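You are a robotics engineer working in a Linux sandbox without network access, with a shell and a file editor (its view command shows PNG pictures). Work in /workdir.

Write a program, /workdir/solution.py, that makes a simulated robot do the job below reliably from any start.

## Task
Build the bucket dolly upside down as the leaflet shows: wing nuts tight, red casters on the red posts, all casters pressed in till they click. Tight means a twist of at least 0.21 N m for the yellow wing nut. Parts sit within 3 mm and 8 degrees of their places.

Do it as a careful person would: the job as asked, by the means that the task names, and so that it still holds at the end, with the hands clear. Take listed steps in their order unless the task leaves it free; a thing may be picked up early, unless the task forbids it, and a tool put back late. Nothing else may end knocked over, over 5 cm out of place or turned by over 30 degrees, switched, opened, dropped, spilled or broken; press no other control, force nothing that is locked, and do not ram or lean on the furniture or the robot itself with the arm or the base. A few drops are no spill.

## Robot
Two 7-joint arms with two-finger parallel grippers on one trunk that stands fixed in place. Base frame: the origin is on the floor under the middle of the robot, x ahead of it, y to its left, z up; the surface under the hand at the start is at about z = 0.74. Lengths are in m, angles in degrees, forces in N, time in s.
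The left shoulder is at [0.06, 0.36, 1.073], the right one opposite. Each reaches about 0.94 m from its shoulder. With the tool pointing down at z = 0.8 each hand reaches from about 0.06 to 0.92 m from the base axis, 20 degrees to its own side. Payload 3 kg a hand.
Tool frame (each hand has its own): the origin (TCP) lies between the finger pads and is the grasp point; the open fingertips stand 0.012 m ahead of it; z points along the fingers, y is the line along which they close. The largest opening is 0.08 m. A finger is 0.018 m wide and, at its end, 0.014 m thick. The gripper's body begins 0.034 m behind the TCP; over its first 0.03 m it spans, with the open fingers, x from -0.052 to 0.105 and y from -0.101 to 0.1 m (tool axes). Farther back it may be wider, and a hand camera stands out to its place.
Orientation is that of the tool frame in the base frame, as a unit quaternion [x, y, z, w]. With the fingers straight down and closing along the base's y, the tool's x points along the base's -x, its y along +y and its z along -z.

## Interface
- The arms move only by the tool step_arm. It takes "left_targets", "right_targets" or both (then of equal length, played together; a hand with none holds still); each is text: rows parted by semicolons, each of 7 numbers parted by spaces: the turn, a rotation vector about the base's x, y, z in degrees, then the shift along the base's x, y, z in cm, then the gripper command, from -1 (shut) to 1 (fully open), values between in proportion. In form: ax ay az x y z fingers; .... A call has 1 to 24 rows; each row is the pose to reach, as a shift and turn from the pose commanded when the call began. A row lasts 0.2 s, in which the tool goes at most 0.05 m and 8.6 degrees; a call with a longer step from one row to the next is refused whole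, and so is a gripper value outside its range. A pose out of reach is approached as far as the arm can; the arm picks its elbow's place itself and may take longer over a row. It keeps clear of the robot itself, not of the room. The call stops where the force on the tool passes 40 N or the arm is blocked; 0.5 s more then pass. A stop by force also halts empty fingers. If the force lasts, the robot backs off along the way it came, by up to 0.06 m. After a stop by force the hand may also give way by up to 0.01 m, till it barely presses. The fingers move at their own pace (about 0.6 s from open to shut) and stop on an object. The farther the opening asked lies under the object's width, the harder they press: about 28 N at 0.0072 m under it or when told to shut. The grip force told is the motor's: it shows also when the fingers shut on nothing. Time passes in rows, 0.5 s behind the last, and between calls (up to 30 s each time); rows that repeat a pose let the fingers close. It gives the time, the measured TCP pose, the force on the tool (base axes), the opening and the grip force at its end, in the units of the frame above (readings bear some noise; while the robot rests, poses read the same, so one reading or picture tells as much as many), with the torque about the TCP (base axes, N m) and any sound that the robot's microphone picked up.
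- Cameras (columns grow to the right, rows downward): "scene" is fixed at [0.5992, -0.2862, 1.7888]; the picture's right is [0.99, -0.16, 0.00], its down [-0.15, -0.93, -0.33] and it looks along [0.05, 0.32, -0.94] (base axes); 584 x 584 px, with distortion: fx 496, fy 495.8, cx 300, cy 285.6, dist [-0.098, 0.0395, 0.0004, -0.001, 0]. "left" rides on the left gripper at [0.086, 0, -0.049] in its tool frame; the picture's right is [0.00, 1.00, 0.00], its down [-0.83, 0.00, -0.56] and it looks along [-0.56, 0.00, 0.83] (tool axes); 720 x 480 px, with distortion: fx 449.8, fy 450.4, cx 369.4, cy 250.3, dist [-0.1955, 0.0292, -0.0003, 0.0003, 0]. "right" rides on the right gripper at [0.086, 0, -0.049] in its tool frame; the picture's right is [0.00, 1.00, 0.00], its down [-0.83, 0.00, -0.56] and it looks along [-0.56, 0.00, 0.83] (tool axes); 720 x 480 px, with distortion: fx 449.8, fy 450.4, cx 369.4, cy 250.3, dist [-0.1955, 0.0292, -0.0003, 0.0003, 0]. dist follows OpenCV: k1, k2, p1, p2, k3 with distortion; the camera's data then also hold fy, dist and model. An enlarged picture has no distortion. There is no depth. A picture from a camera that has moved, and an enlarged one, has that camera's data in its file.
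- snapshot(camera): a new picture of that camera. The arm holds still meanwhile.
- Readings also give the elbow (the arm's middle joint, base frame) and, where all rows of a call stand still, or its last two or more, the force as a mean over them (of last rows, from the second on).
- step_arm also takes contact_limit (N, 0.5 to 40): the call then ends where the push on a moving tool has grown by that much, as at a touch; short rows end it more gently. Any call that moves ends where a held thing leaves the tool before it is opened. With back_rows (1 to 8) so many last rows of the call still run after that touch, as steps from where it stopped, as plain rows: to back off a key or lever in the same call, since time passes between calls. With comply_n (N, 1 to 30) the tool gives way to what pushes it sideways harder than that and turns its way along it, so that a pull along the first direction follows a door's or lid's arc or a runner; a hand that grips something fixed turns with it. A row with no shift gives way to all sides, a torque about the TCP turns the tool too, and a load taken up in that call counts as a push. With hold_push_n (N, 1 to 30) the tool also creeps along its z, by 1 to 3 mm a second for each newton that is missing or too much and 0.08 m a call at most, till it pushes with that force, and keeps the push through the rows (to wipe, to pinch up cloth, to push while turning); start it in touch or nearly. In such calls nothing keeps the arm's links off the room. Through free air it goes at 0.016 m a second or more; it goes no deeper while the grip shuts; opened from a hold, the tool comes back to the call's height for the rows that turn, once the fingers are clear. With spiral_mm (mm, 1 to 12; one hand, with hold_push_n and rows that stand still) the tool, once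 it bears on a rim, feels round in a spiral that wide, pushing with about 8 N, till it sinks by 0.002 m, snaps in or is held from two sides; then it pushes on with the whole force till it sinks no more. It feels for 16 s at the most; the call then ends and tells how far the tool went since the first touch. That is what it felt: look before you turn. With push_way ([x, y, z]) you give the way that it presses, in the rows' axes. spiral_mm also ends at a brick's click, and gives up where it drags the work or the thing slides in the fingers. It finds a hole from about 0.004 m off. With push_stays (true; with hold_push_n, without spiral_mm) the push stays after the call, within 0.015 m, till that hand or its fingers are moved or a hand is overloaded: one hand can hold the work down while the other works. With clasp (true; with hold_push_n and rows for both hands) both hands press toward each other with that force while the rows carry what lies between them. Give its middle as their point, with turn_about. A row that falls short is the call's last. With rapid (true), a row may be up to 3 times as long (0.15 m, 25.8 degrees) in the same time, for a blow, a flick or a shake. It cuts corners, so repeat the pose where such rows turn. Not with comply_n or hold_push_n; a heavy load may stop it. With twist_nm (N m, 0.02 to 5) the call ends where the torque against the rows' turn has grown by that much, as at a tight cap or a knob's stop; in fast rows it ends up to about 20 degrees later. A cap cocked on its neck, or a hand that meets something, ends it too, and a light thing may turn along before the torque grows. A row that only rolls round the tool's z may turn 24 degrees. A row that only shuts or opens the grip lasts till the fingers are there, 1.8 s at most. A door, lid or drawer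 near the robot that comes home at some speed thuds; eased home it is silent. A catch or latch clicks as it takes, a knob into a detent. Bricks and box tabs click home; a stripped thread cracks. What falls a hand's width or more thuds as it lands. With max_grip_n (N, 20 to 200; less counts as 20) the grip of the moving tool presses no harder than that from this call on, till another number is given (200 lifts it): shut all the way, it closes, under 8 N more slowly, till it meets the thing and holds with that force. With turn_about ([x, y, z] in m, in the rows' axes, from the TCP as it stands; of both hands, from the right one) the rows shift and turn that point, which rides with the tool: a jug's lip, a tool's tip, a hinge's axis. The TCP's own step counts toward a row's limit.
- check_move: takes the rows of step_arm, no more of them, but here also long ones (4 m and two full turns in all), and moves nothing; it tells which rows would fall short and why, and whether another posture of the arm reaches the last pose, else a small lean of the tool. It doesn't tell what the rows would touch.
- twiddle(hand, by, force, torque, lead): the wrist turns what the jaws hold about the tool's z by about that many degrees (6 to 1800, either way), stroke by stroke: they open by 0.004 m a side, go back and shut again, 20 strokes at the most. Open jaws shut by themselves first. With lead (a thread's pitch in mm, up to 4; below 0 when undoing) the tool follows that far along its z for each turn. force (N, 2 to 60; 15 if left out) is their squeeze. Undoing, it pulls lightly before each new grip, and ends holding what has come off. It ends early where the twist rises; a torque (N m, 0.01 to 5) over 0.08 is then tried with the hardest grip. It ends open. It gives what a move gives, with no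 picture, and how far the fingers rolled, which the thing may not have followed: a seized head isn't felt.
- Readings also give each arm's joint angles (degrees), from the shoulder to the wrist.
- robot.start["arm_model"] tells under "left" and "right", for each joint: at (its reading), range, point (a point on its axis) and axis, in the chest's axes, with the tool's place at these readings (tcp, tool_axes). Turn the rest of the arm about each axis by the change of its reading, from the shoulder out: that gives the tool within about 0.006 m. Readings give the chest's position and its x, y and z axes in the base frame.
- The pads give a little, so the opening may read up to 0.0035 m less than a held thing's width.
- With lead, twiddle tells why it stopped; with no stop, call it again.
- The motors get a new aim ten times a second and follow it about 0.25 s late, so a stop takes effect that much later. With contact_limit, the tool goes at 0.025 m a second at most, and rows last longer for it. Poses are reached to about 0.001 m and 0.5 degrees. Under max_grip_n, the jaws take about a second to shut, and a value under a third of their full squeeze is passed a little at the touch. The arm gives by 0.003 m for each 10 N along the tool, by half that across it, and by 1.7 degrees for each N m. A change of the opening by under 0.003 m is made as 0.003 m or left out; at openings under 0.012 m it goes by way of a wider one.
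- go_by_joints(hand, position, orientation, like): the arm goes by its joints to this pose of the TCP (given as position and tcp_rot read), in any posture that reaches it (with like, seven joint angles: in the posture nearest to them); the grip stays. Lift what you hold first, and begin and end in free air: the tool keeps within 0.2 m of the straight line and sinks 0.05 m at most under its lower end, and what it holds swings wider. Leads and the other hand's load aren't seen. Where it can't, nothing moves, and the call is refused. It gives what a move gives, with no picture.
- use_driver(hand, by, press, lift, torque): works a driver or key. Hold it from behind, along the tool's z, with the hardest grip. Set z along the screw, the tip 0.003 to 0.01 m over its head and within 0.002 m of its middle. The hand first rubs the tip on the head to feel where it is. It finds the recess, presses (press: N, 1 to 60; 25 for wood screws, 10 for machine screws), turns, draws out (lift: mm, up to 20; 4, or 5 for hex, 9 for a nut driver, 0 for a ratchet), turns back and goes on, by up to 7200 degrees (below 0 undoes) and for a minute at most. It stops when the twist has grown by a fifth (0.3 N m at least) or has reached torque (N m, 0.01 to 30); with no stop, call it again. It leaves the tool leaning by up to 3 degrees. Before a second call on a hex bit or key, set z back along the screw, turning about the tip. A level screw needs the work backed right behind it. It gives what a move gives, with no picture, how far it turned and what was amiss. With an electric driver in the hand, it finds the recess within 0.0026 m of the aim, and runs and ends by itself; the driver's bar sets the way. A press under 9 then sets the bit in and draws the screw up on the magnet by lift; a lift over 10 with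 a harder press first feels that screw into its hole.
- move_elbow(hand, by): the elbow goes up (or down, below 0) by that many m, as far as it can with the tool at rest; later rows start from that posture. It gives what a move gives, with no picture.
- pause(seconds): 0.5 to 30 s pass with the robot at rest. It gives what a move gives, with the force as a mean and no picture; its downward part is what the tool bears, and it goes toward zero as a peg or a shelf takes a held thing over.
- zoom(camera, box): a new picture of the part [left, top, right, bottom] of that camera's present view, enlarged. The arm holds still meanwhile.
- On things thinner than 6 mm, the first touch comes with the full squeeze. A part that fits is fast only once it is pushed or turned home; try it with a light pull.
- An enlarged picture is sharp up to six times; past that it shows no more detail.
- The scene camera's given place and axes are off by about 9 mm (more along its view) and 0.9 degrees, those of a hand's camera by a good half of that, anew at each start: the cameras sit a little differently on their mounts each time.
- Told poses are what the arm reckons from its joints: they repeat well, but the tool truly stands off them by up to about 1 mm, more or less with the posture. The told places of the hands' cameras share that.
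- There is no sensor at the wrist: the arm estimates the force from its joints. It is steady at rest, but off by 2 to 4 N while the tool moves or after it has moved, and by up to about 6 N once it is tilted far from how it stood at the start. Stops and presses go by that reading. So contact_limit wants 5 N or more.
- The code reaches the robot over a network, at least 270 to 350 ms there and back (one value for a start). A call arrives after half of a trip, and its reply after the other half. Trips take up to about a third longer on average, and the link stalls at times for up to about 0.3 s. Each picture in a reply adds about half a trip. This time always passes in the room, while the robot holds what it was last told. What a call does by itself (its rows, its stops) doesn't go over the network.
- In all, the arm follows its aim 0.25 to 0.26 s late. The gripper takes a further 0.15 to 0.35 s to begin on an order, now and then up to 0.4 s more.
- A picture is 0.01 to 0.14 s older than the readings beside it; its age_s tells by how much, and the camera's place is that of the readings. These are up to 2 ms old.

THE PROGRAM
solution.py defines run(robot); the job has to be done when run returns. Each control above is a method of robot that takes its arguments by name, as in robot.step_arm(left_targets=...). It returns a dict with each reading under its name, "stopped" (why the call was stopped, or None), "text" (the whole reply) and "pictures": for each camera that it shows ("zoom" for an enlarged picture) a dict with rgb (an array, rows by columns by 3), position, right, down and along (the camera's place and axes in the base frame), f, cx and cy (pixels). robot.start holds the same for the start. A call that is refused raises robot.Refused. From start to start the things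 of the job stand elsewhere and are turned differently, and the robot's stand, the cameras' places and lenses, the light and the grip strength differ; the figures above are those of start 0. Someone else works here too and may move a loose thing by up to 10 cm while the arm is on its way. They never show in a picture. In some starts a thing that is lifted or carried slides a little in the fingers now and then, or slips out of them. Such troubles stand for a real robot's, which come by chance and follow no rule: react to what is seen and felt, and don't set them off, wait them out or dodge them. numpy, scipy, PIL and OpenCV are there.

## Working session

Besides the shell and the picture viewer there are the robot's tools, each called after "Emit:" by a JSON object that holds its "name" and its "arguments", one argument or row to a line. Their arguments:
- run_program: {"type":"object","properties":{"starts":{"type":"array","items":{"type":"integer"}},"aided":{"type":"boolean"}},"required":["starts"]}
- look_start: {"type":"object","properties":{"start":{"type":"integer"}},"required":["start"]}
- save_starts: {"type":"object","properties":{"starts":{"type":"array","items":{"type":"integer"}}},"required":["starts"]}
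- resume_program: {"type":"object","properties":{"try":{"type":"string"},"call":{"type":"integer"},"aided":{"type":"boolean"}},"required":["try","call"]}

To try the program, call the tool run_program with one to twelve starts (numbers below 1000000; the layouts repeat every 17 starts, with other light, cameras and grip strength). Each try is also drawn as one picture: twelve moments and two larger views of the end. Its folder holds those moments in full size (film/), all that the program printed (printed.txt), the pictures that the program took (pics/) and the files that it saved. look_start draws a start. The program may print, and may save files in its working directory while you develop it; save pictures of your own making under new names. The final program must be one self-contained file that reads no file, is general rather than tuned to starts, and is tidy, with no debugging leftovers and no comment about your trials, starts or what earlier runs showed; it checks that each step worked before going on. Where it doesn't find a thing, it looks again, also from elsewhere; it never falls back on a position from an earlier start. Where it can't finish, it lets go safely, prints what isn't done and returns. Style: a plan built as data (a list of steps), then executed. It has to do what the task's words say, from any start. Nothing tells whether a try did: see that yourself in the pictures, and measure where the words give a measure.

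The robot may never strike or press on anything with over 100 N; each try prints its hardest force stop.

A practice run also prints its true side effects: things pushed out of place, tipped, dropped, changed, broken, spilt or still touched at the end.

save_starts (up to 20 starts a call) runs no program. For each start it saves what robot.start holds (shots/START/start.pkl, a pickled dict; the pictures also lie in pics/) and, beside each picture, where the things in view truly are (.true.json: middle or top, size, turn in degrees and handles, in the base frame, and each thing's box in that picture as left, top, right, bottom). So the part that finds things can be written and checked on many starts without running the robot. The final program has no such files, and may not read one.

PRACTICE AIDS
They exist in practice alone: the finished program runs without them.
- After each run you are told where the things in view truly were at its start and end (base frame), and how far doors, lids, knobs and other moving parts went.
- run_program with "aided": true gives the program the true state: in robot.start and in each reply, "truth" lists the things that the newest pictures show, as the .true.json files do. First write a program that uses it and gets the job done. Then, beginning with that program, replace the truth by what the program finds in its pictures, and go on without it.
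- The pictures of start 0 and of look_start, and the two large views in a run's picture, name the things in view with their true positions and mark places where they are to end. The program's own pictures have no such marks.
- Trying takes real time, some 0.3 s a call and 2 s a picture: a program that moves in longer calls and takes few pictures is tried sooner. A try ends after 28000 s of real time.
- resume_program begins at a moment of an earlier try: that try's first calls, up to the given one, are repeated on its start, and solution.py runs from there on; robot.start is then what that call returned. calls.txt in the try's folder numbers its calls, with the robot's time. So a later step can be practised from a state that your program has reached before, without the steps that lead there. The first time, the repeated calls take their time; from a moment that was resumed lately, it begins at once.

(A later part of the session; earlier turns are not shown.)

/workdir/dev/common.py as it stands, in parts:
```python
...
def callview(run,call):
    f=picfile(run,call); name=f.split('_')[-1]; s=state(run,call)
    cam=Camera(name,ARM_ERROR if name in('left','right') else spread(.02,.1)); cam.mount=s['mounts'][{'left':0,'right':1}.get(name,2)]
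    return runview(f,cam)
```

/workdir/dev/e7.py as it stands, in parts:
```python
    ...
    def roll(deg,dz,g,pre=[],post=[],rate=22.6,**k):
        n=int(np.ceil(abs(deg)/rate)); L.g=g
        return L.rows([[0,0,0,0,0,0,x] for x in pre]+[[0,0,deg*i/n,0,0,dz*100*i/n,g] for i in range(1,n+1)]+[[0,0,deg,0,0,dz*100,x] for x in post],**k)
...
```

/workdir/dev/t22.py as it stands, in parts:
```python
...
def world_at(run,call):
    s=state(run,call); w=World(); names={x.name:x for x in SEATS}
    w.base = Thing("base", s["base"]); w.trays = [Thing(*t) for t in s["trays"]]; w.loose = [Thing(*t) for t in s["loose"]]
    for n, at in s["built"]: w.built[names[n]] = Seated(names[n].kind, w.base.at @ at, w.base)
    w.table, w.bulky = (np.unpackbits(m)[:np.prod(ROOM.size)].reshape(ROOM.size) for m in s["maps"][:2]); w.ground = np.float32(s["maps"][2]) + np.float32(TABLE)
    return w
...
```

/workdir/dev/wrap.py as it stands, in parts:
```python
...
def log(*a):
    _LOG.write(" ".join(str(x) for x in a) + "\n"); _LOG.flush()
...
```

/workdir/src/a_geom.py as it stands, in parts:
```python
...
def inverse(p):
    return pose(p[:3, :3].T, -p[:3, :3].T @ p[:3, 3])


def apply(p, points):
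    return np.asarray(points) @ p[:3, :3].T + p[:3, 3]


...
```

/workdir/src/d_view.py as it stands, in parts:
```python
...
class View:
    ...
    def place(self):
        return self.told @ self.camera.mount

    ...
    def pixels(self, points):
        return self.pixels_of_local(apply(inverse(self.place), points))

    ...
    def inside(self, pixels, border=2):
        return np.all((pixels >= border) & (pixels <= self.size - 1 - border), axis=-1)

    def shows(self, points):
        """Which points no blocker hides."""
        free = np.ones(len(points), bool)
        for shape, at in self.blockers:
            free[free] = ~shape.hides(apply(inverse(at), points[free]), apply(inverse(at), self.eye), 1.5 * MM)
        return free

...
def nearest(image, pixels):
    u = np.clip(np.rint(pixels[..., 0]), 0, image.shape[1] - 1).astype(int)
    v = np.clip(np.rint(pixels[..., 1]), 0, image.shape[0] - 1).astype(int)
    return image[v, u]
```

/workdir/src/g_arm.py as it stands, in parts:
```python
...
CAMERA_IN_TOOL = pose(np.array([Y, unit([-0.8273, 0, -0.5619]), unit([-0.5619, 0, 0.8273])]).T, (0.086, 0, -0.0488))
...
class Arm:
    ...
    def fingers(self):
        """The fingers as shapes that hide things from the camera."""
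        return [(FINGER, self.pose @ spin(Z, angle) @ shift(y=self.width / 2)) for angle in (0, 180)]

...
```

View /workdir/dev/v.png

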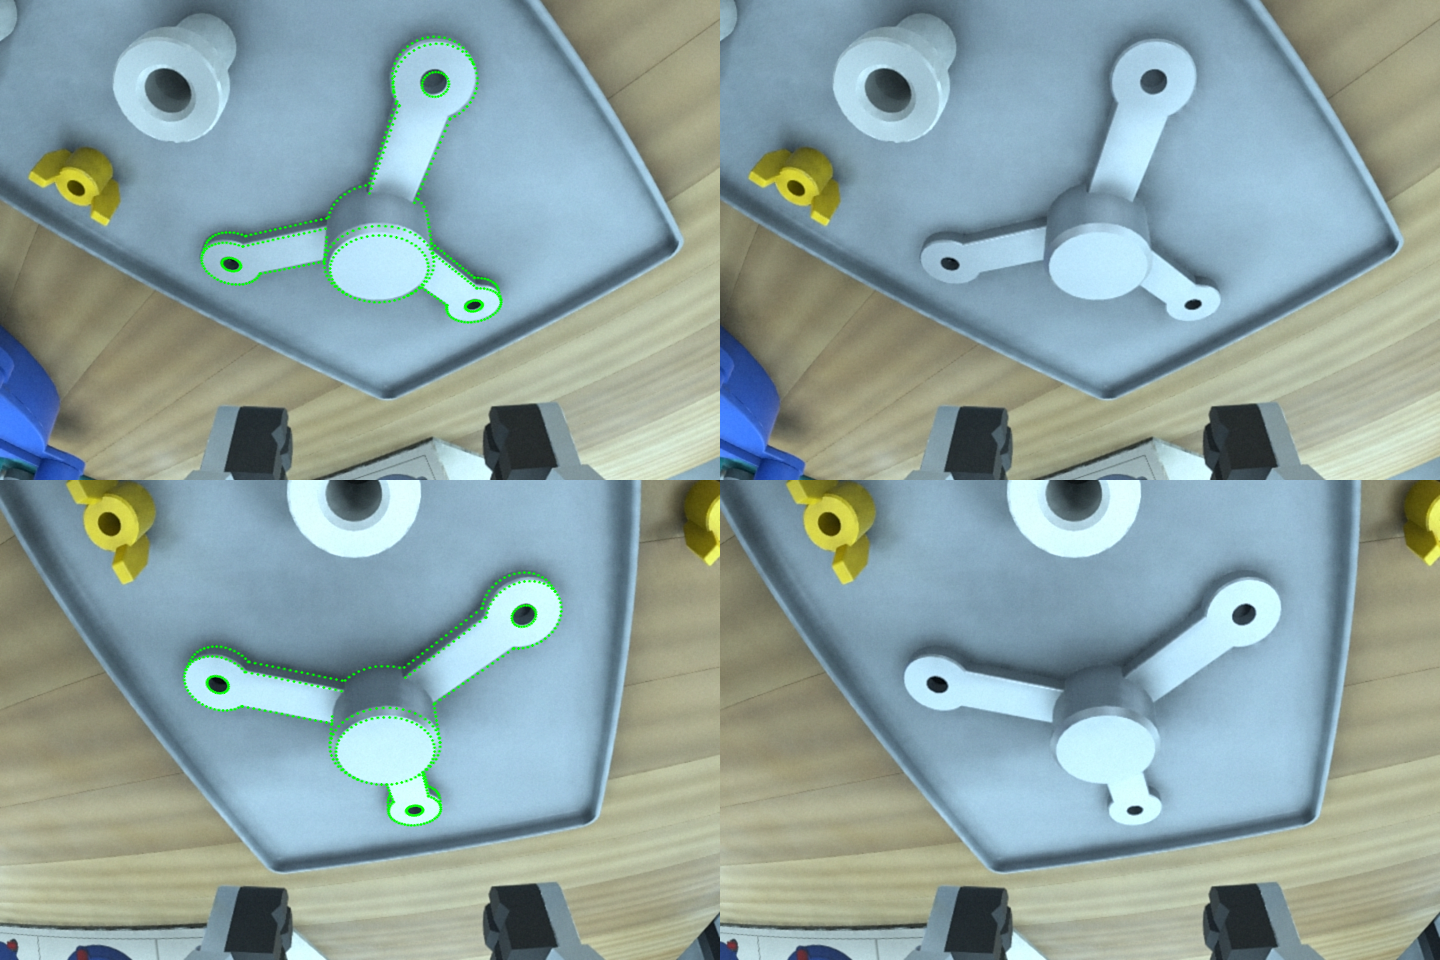

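```bash
cd /workdir/dev; export OMP_NUM_THREADS=1; cat > t29.py <<'E'
from t22 import *
def tint(v,shape,at,solid,hand):
    s=shape.solids[solid]; top=s.rings[-1]; c=top.mean(0); P=apply(at,np.array([c+k*(p-c) for p in top for k in(.3,.5,.7,.85)]+[c+k*((p+q)/2-c) for p,q in zip(top,np.roll(top,1,0)) for k in(.3,.5,.7,.85)]))
    px=v.pixels(P); ok=v.inside(px,5)&(((P-v.eye)@v.place[:3,2])>.03); v.blockers=hand; ok[ok]=v.shows(P[ok])
    if ok.sum()<10: return None
    rgb=nearest(v.smooth,px[ok]); l=np.log(rgb+10); return np.median(np.c_[l[:,0]-l[:,1],l[:,2]-l[:,1],rgb[:,1]],axis=0)
for run in sorted(r.split('/')[-1] for r in glob.glob('/workdir/runs/02[0134]_*')):
    L=open(f'/workdir/runs/{run}/log.txt').read(); calls=[int(m) for m in re.findall(r'#(\d+) (?:snapshot|zoom)',L)]; out={}
    first=min([int(os.path.basename(f)[:-3]) for f in glob.glob(f'/workdir/runs/{run}/st/*.gz') if int(os.path.basename(f)[:-3])>26] or [0])
    for call in calls[:45]:
        try: v=callview(run,call); W=world_at(run,max(call,first))
        except Exception as e: continue
        n=v.camera.name; hand=[]
        if n in('left','right'): a=Arm(Fake,n); a.pose=v.told@inverse(CAMERA_IN_TOOL); a.width=.06; hand=a.fingers()
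        for key,t in(('base',W.base),('tray',W.trays[0])):
            c=tint(v,t.shape,t.at,0,hand)
            if c is not None and (c[1]>.25 if key=='base' else abs(c[1])<.3): out.setdefault((n,key),[]).append(c)
    print(run[4:],' | '.join(f"{n[0]} {key[0]} {np.median(c,0)[0]:+.2f} {np.median(c,0)[1]:+.2f} ±{np.std(c,0)[0]:.2f},{np.std(c,0)[1]:.2f}" for (n,key),c in sorted(out.items()) if n!='zoom'))
E
python t29.py
```

```text
start5 l b -0.37 +0.48 ±0.02,0.03 | l t -0.05 -0.02 ±0.00,0.00 | r b -0.35 +0.47 ±0.02,0.03 | r t -0.04 -0.02 ±0.01,0.00 | s b -0.20 +0.33 ±0.00,0.01 | s t -0.04 -0.02 ±0.00,0.00
start8 l b -0.33 +0.48 ±0.04,0.04 | l t -0.02 -0.01 ±0.00,0.00 | r b -0.32 +0.49 ±0.05,0.05 | r t -0.03 +0.02 ±0.00,0.00 | s b -0.33 +0.46 ±0.00,0.00 | s t -0.02 -0.01 ±0.00,0.00
start0 l b -0.30 +0.48 ±0.03,0.02 | l t -0.00 -0.02 ±0.00,0.00 | r b -0.34 +0.48 ±0.01,0.01 | r t -0.04 -0.02 ±0.00,0.00 | s b -0.28 +0.46 ±0.00,0.00 | s t +0.01 -0.03 ±0.00,0.00
start1 l b -0.38 +0.52 ±0.04,0.03 | l t -0.04 +0.01 ±0.00,0.00 | r b -0.35 +0.49 ±0.05,0.04 | r t -0.05 +0.01 ±0.00,0.00 | s b -0.30 +0.46 ±0.00,0.01 | s t +0.00 -0.02 ±0.00,0.00
start11 l b -0.31 +0.50 ±0.03,0.03 | l t -0.00 -0.00 ±0.01,0.00 | r b -0.35 +0.50 ±0.01,0.02 | r t -0.05 +0.01 ±0.00,0.00 | s b -0.33 +0.50 ±0.00,0.00 | s t -0.02 -0.00 ±0.00,0.00
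start12 l b -0.33 +0.52 ±0.05,0.03 | l t -0.03 +0.04 ±0.00,0.00 | r b -0.38 +0.56 ±0.02,0.02 | r t -0.09 +0.08 ±0.00,0.00 | s b -0.39 +0.55 ±0.00,0.00 | s t -0.06 +0.06 ±0.00,0.00
start13 l b -0.29 +0.48 ±0.01,0.03 | l t +0.01 -0.01 ±0.00,0.00 | r b -0.26 +0.45 ±0.02,0.02 | r t +0.01 -0.03 ±0.00,0.00 | s b -0.34 +0.48 ±0.00,0.00 | s t +0.00 -0.04 ±0.00,0.00
start15 l b -0.37 +0.51 ±0.03,0.04 | l t -0.08 +0.06 ±0.00,0.00 | r b -0.35 +0.52 ±0.01,0.01 | r t -0.06 +0.05 ±0.00,0.00 | s b -0.38 +0.51 ±0.00,0.00 | s t -0.07 +0.05 ±0.00,0.00
start16 l b -0.39 +0.50 ±0.02,0.02 | l t -0.07 +0.02 ±0.00,0.00 | r b -0.29 +0.40 ±0.02,0.02 | r t +0.01 -0.04 ±0.00,0.00 | s b -0.27 +0.44 ±0.00,0.00 | s t +0.04 -0.04 ±0.00,0.00
start3 l b -0.35 +0.49 ±0.02,0.02 | l t -0.04 -0.01 ±0.00,0.00 | r b -0.29 +0.44 ±0.03,0.03 | r t +0.00 -0.04 ±0.01,0.00 | s b -0.28 +0.43 ±0.00,0.00 | s t -0.01 -0.03 ±0.00,0.00
start4 l b -0.37 +0.51 ±0.03,0.02 | l t -0.06 +0.02 ±0.00,0.00 | r b -0.31 +0.47 ±0.01,0.01 | r t -0.00 -0.01 ±0.00,0.00 | s b -0.37 +0.53 ±0.00,0.00 | s t -0.05 +0.05 ±0.00,0.00
start6 l b -0.29 +0.45 ±0.02,0.02 | l t +0.02 -0.04 ±0.00,0.00 | r b -0.34 +0.46 ±0.01,0.01 | r t -0.04 -0.02 ±0.00,0.00 | s b -0.31 +0.45 ±0.00,0.00 | s t -0.03 -0.01 ±0.00,0.00
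start9 l b -0.41 +0.54 ±0.04,0.03 | l t -0.09 +0.06 ±0.00,0.00 | r b -0.31 +0.46 ±0.03,0.02 | r t -0.03 +0.01 ±0.00,0.00 | s b -0.26 +0.39 ±0.00,0.00 | s t -0.01 -0.01 ±0.00,0.00
start102 l b -0.25 +0.45 ±0.02,0.02 | l t +0.02 -0.02 ±0.00,0.00 | r b -0.32 +0.48 ±0.01,0.02 | r t -0.04 +0.00 ±0.00,0.13 | s b -0.29 +0.45 ±0.01,0.01 | s t -0.00 -0.02 ±0.00,0.00
start109 l b -0.30 +0.45 ±0.03,0.02 | l t -0.01 -0.04 ±0.00,0.00 | r b -0.29 +0.43 ±0.01,0.01 | r t +0.01 -0.05 ±0.00,0.00 | s b -0.32 +0.46 ±0.00,0.00 | s t -0.01 -0.03 ±0.00,0.00
start104 l b -0.55 +0.63 ±0.04,0.03 | l t -0.20 +0.10 ±0.00,0.00 | r b -0.31 +0.47 ±0.06,0.06 | r t -0.04 -0.00 ±0.00,0.00 | s b -0.43 +0.56 ±0.00,0.00 | s t -0.11 +0.04 ±0.00,0.00
start110 l b -0.31 +0.48 ±0.04,0.04 | l t -0.03 -0.02 ±0.00,0.00 | r b -0.33 +0.47 ±0.01,0.01 | r t -0.04 -0.01 ±0.00,0.00 | s b -0.37 +0.51 ±0.00,0.00 | s t -0.03 -0.01 ±0.00,0.00
start115 l b -0.29 +0.44 ±0.05,0.04 | l t -0.01 -0.06 ±0.00,0.00 | r b -0.25 +0.43 ±0.02,0.02 | r t +0.02 -0.05 ±0.00,0.00 | s b -0.32 +0.49 ±0.00,0.00 | s t +0.01 -0.02 ±0.00,0.00
start116 l b -0.26 +0.42 ±0.03,0.02 | l t +0.00 -0.06 ±0.00,0.00 | r b -0.31 +0.45 ±0.03,0.03 | r t -0.03 -0.03 ±0.00,0.00 | s b -0.24 +0.37 ±0.00,0.00 | s t +0.02 -0.09 ±0.00,0.00
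```

```bash
cd /workdir; wc -l src/*.py; ls runs | tail -12; ls dev
```

```text
    99 src/a_geom.py
   135 src/b_shape.py
   199 src/c_parts.py
    94 src/d_view.py
   129 src/e_fit.py
   147 src/f_search.py
   207 src/g_arm.py
   321 src/h_world.py
   395 src/i_plan.py
   546 src/j_job.py
  2272 total
021_start15
021_start16
021_start3
021_start4
021_start6
021_start9
023_start102
023_start109
024_start104
024_start110
024_start115
024_start116
build.sh
cal014.pkl
cam0.pkl
collect.py
common.py
dims.py
dims2.py
dims3.py
e1.py
e10.py
e11.py
e2.py
e3.py
e4.py
e5.py
e6.py
e7.py
e8.py
e9.py
lg.sh
mini.py
mini2.py
mkw.py
mont.py
sc0.png
sc1.png
sc2.png
short.sh
sim_a.txt
sim_b.txt
sub.py
t1.py
t10.py
t11.py
t12.py
t13.py
t14.py
t15.py
t16.py
t17.py
t18.py
t19.py
t2.py
t20.py
t21.py
t22.py
t23.py
t24.py
t25.py
t26.py
t27.py
t28.py
t29.py
t3.py
t4.py
t5.py
t6.py
t7.py
t8.py
t9.py
tab.py
v.png
v1.png
v2.png
world0.pkl
world1.pkl
world10.pkl
world11.pkl
world12.pkl
world13.pkl
world14.pkl
world15.pkl
world16.pkl
world2.pkl
world3.pkl
world4.pkl
world5.pkl
world6.pkl
world7.pkl
world8.pkl
world9.pkl
wrap.py
```

```bash
cd /workdir; cat src/a_*.py src/b_*.py
```

```text
"""Builds the bucket dolly: brace, wing nuts, caster sockets and casters on the upturned base."""
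import functools
import itertools
from collections import Counter, namedtuple
from dataclasses import dataclass

import cv2
import numpy as np
from scipy import ndimage, optimize
from scipy.spatial.transform import Rotation

MM = 1e-3
X, Y, Z = np.eye(3)


# ---------------------------------------------------------------- poses (4 x 4 matrices)

def pose(rotation=None, position=(0, 0, 0)):
    out = np.eye(4)
    if rotation is not None:
        out[:3, :3] = rotation
    out[:3, 3] = position
    return out


def turn(axis, degrees):
    return Rotation.from_rotvec(np.asarray(axis, float) * degrees, degrees=True).as_matrix()


def spin(axis, degrees):
    return pose(turn(axis, degrees))


def shift(x=0.0, y=0.0, z=0.0):
    return pose(None, (x, y, z))


def inverse(p):
    return pose(p[:3, :3].T, -p[:3, :3].T @ p[:3, 3])


def apply(p, points):
    return np.asarray(points) @ p[:3, :3].T + p[:3, 3]


def small_motion(six):
    """The pose for a rotation vector (radians) followed by a shift."""
    return pose(Rotation.from_rotvec(six[:3]).as_matrix(), six[3:])


def six_of(p):
    return np.r_[Rotation.from_matrix(p[:3, :3]).as_rotvec(), p[:3, 3]]


def unit(v):
    v = np.asarray(v, float)
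    return v / np.maximum(np.linalg.norm(v, axis=-1, keepdims=True), 1e-12)


def length(v):
    return float(np.linalg.norm(v))


def angle_between(a, b):
    return float(np.degrees(np.arccos(np.clip(unit(a) @ unit(b), -1, 1))))


def turn_between(a, b):
    """Degrees from one pose's orientation to another's."""
    return float(np.degrees(np.arccos(np.clip((np.sum(a[:3, :3] * b[:3, :3]) - 1) / 2, -1, 1))))


def aligning(a, b):
    """The smallest rotation that takes direction a to direction b."""
    axis = np.cross(a, b)
    if length(axis) < 1e-9:
        axis = np.cross(a, X if abs(a[0]) < 0.9 else Y)
    return turn(unit(axis), angle_between(a, b))


def heading(v):
    return float(np.degrees(np.arctan2(v[1], v[0])))


def toward(degrees):
    return turn(Z, degrees)[:, 0]


def wrapped(degrees, period=360.0):
    return (degrees + period / 2) % period - period / 2


def blend(a, b, share):
    rotation = Rotation.from_matrix(b[:3, :3] @ a[:3, :3].T).as_rotvec() * share
    return pose(Rotation.from_rotvec(rotation).as_matrix() @ a[:3, :3], a[:3, 3] + share * (b[:3, 3] - a[:3, 3]))


def tilt(p):
    return angle_between(p[:3, 2], Z)

# ---------------------------------------------------------------- shapes made of convex solids

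COLOURS = ("grey", "white", "red", "blue", "yellow", "teal")


class Solid:
    """A convex solid, given as a stack of polygons in mm. A bore only lends its rims as edges."""

    def __init__(self, rings, colour, at=None, bore=False):
        rings = np.asarray(rings, float) * MM
        self.rings = rings if at is None else apply(at, rings)
        self.colour, self.bore = COLOURS.index(colour), bore
        v = self.rings
        onward = np.roll(v, -1, axis=1) - v
        self.sides = unit(np.cross(onward[:-1] + onward[1:], v[1:] - v[:-1]))
        self.axis = unit(np.cross(onward[0, 0], onward[0, 1]))
        self.normals = np.vstack([self.sides.reshape(-1, 3), -self.axis, self.axis])
        self.offsets = np.sum(self.normals * np.vstack([v[:-1].reshape(-1, 3), v[0, 0], v[-1, 0]]), axis=1)

    def edges(self):
        """Both ends of each edge and the normals of the two faces that meet there."""
        v, cap = self.rings, np.tile(self.axis, (1, self.rings.shape[1], 1))
        if self.bore:
            return [a.reshape(-1, 3) for a in (v[-1], np.roll(v[-1], -1, axis=0), cap, cap)]
        faces = np.vstack([-cap, self.sides, cap])
        around = v, np.roll(v, -1, axis=1), faces[:-1], faces[1:]
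        upward = v[:-1], v[1:], self.sides, np.roll(self.sides, 1, axis=1)
        return [np.vstack([a.reshape(-1, 3), b.reshape(-1, 3)]) for a, b in zip(around, upward)]


def lathe(profile, colour, at=None, sides=28, bore=False):
    """A turned solid from (radius, height) pairs, bottom first."""
    a = np.arange(sides) * 2 * np.pi / sides
    swell = 2 / (1 + np.cos(np.pi / sides))
    return Solid([np.c_[swell * r * np.cos(a), swell * r * np.sin(a), np.full(sides, h)] for r, h in profile],
                 colour, at, bore)


def bore(radius, height, colour, at=None):
    return lathe([(radius, height - 1), (radius, height)], colour, at, bore=True)


def prism(polygon, low, high, colour, at=None):
    """A counterclockwise polygon drawn out along z."""
    return Solid([[(x, y, h) for x, y in polygon] for h in (low, high)], colour, at)


def block(xs, ys, zs, colour, at=None):
    return prism([(xs[0], ys[0]), (xs[1], ys[0]), (xs[1], ys[1]), (xs[0], ys[1])], *zs, colour, at)


def sphere_points(count):
    z = 1 - (2 * np.arange(count) + 1) / count
    around = np.arange(count) * np.pi * (3 - np.sqrt(5))
    return np.c_[np.sqrt(1 - z * z) * np.cos(around), np.sqrt(1 - z * z) * np.sin(around), z]


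def evenly(items, count):
    return items[np.linspace(0, len(items) - 1, count).round().astype(int)]


SIGHT_LINES = sphere_points(300)
Sight = namedtuple("Sight", "edge along face colour")


class Shape:
    """A union of convex solids, with points strewn along its edges. The first solid is its core."""

    def __init__(self, solids, spacing):
        self.solids = [s for s in solids if not s.bore]
        self.core = solids[0].rings.mean(axis=(0, 1))
        self.sights = {}
        self.normals = np.vstack([s.normals for s in self.solids])
        self.offsets = np.concatenate([s.offsets for s in self.solids])
        self.firsts = np.cumsum([0] + [len(s.offsets) for s in self.solids[:-1]])
        self.corners = np.vstack([s.rings.reshape(-1, 3) for s in self.solids])
        self.middle = (self.corners.min(axis=0) + self.corners.max(axis=0)) / 2
        self.radius = np.linalg.norm(self.corners - self.middle, axis=1).max()
        per_solid = [s.edges() for s in solids]
        a, b, left, right = (np.vstack(column) for column in zip(*per_solid))
        owner = np.concatenate([np.full(len(e[0]), i) for i, e in enumerate(per_solid)])
        counts = np.maximum(1, np.round(np.linalg.norm(b - a, axis=1) / (spacing * MM))).astype(int)
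        edge = np.repeat(np.arange(len(a)), counts)
        share = np.concatenate([(np.arange(n) + 0.5) / n for n in counts])
        points = a[edge] + share[:, None] * (b - a)[edge]
        rim = np.array([s.bore for s in solids])[owner[edge]]
        sharp = np.sum(left[edge] * right[edge], axis=1) < 0.85
        across, out = 0.3 * MM * unit(left - right)[edge], 0.3 * MM * unit(left + right)[edge]
        flush = sharp & ((self.depth(points + across) > 0) | (self.depth(points - across) > 0))
        keep = rim | ~((flush & (self.depth(points + out) < 0)) | (self.depth(points) > 0.1 * MM))
        self.edge, self.share = edge[keep], share[keep]
        self.points, self.rim, self.sharp = points[keep], rim[keep], sharp[keep]
        self.along, self.left, self.right = unit(b - a)[self.edge], left[self.edge], right[self.edge]
        self.colour = np.array([s.colour for s in solids])[owner[self.edge]]

    def depth(self, points):
        """How far each point lies inside the shape (below zero: outside)."""
        return np.minimum.reduceat(self.offsets - points @ self.normals.T, self.firsts, axis=1).max(axis=1)

    def cast(self, origins, ways, swell=0.0):
        """After what share of its way each ray meets each solid (infinite where it doesn't)."""
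        rate = ways @ self.normals.T
        t = (self.offsets + swell - origins @ self.normals.T) / np.where(np.abs(rate) < 1e-12, 1e-12, rate)
        enter = np.maximum.reduceat(np.where(rate <= -1e-12, t, 0.0), self.firsts, axis=1).clip(0)
        leave = np.minimum.reduceat(np.where(rate > -1e-12, t, np.inf), self.firsts, axis=1)
        return np.where(leave > enter, enter, np.inf)

    def hides(self, points, eye, swell=-0.15 * MM):
        """Whether the shape lies between each point and the eye."""
        return (self.cast(points, eye - points, swell) < 1).any(axis=1)

    def seen_edges(self, eye):
        """The edge points in sight, and for outline points the direction that leads off the shape."""
        look = eye - self.points
        left, right = np.sum(self.left * look, axis=1) > 0, np.sum(self.right * look, axis=1) > 0
        index = np.flatnonzero((left != right) | (left & (self.sharp | self.rim)))
        lift = np.where(self.rim[index], 1.5 * MM, 0.0)[:, None] * self.left[index]
        index = index[~self.hides(self.points[index] + lift, eye)]
        return index, (left != right)[index, None] * unit(self.left[index] + self.right[index])

    def sight(self, line):
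        """A few edge and face points that show from afar along one of SIGHT_LINES."""
        if line not in self.sights:
            way = SIGHT_LINES[line]
            index = evenly(self.seen_edges(self.middle + way)[0], 72)
            frame = aligning(Z, way)
            flat = (self.corners - self.middle) @ frame
            lattice = itertools.product(*(np.linspace(flat[:, k].min(), flat[:, k].max(), 16)[1:-1] for k in (0, 1)), [1])
            origins = self.middle + np.array(list(lattice)) @ frame.T
            t = self.cast(origins, np.tile(-way, (len(origins), 1)))
            hit = evenly(np.flatnonzero(t.min(axis=1) < 2), 28)
            self.sights[line] = Sight(self.points[index], self.along[index], origins[hit] - t[hit].min(axis=1)[:, None] * way,
                                      np.array([self.solids[k].colour for k in t[hit].argmin(axis=1)]))
        return self.sights[line]
```

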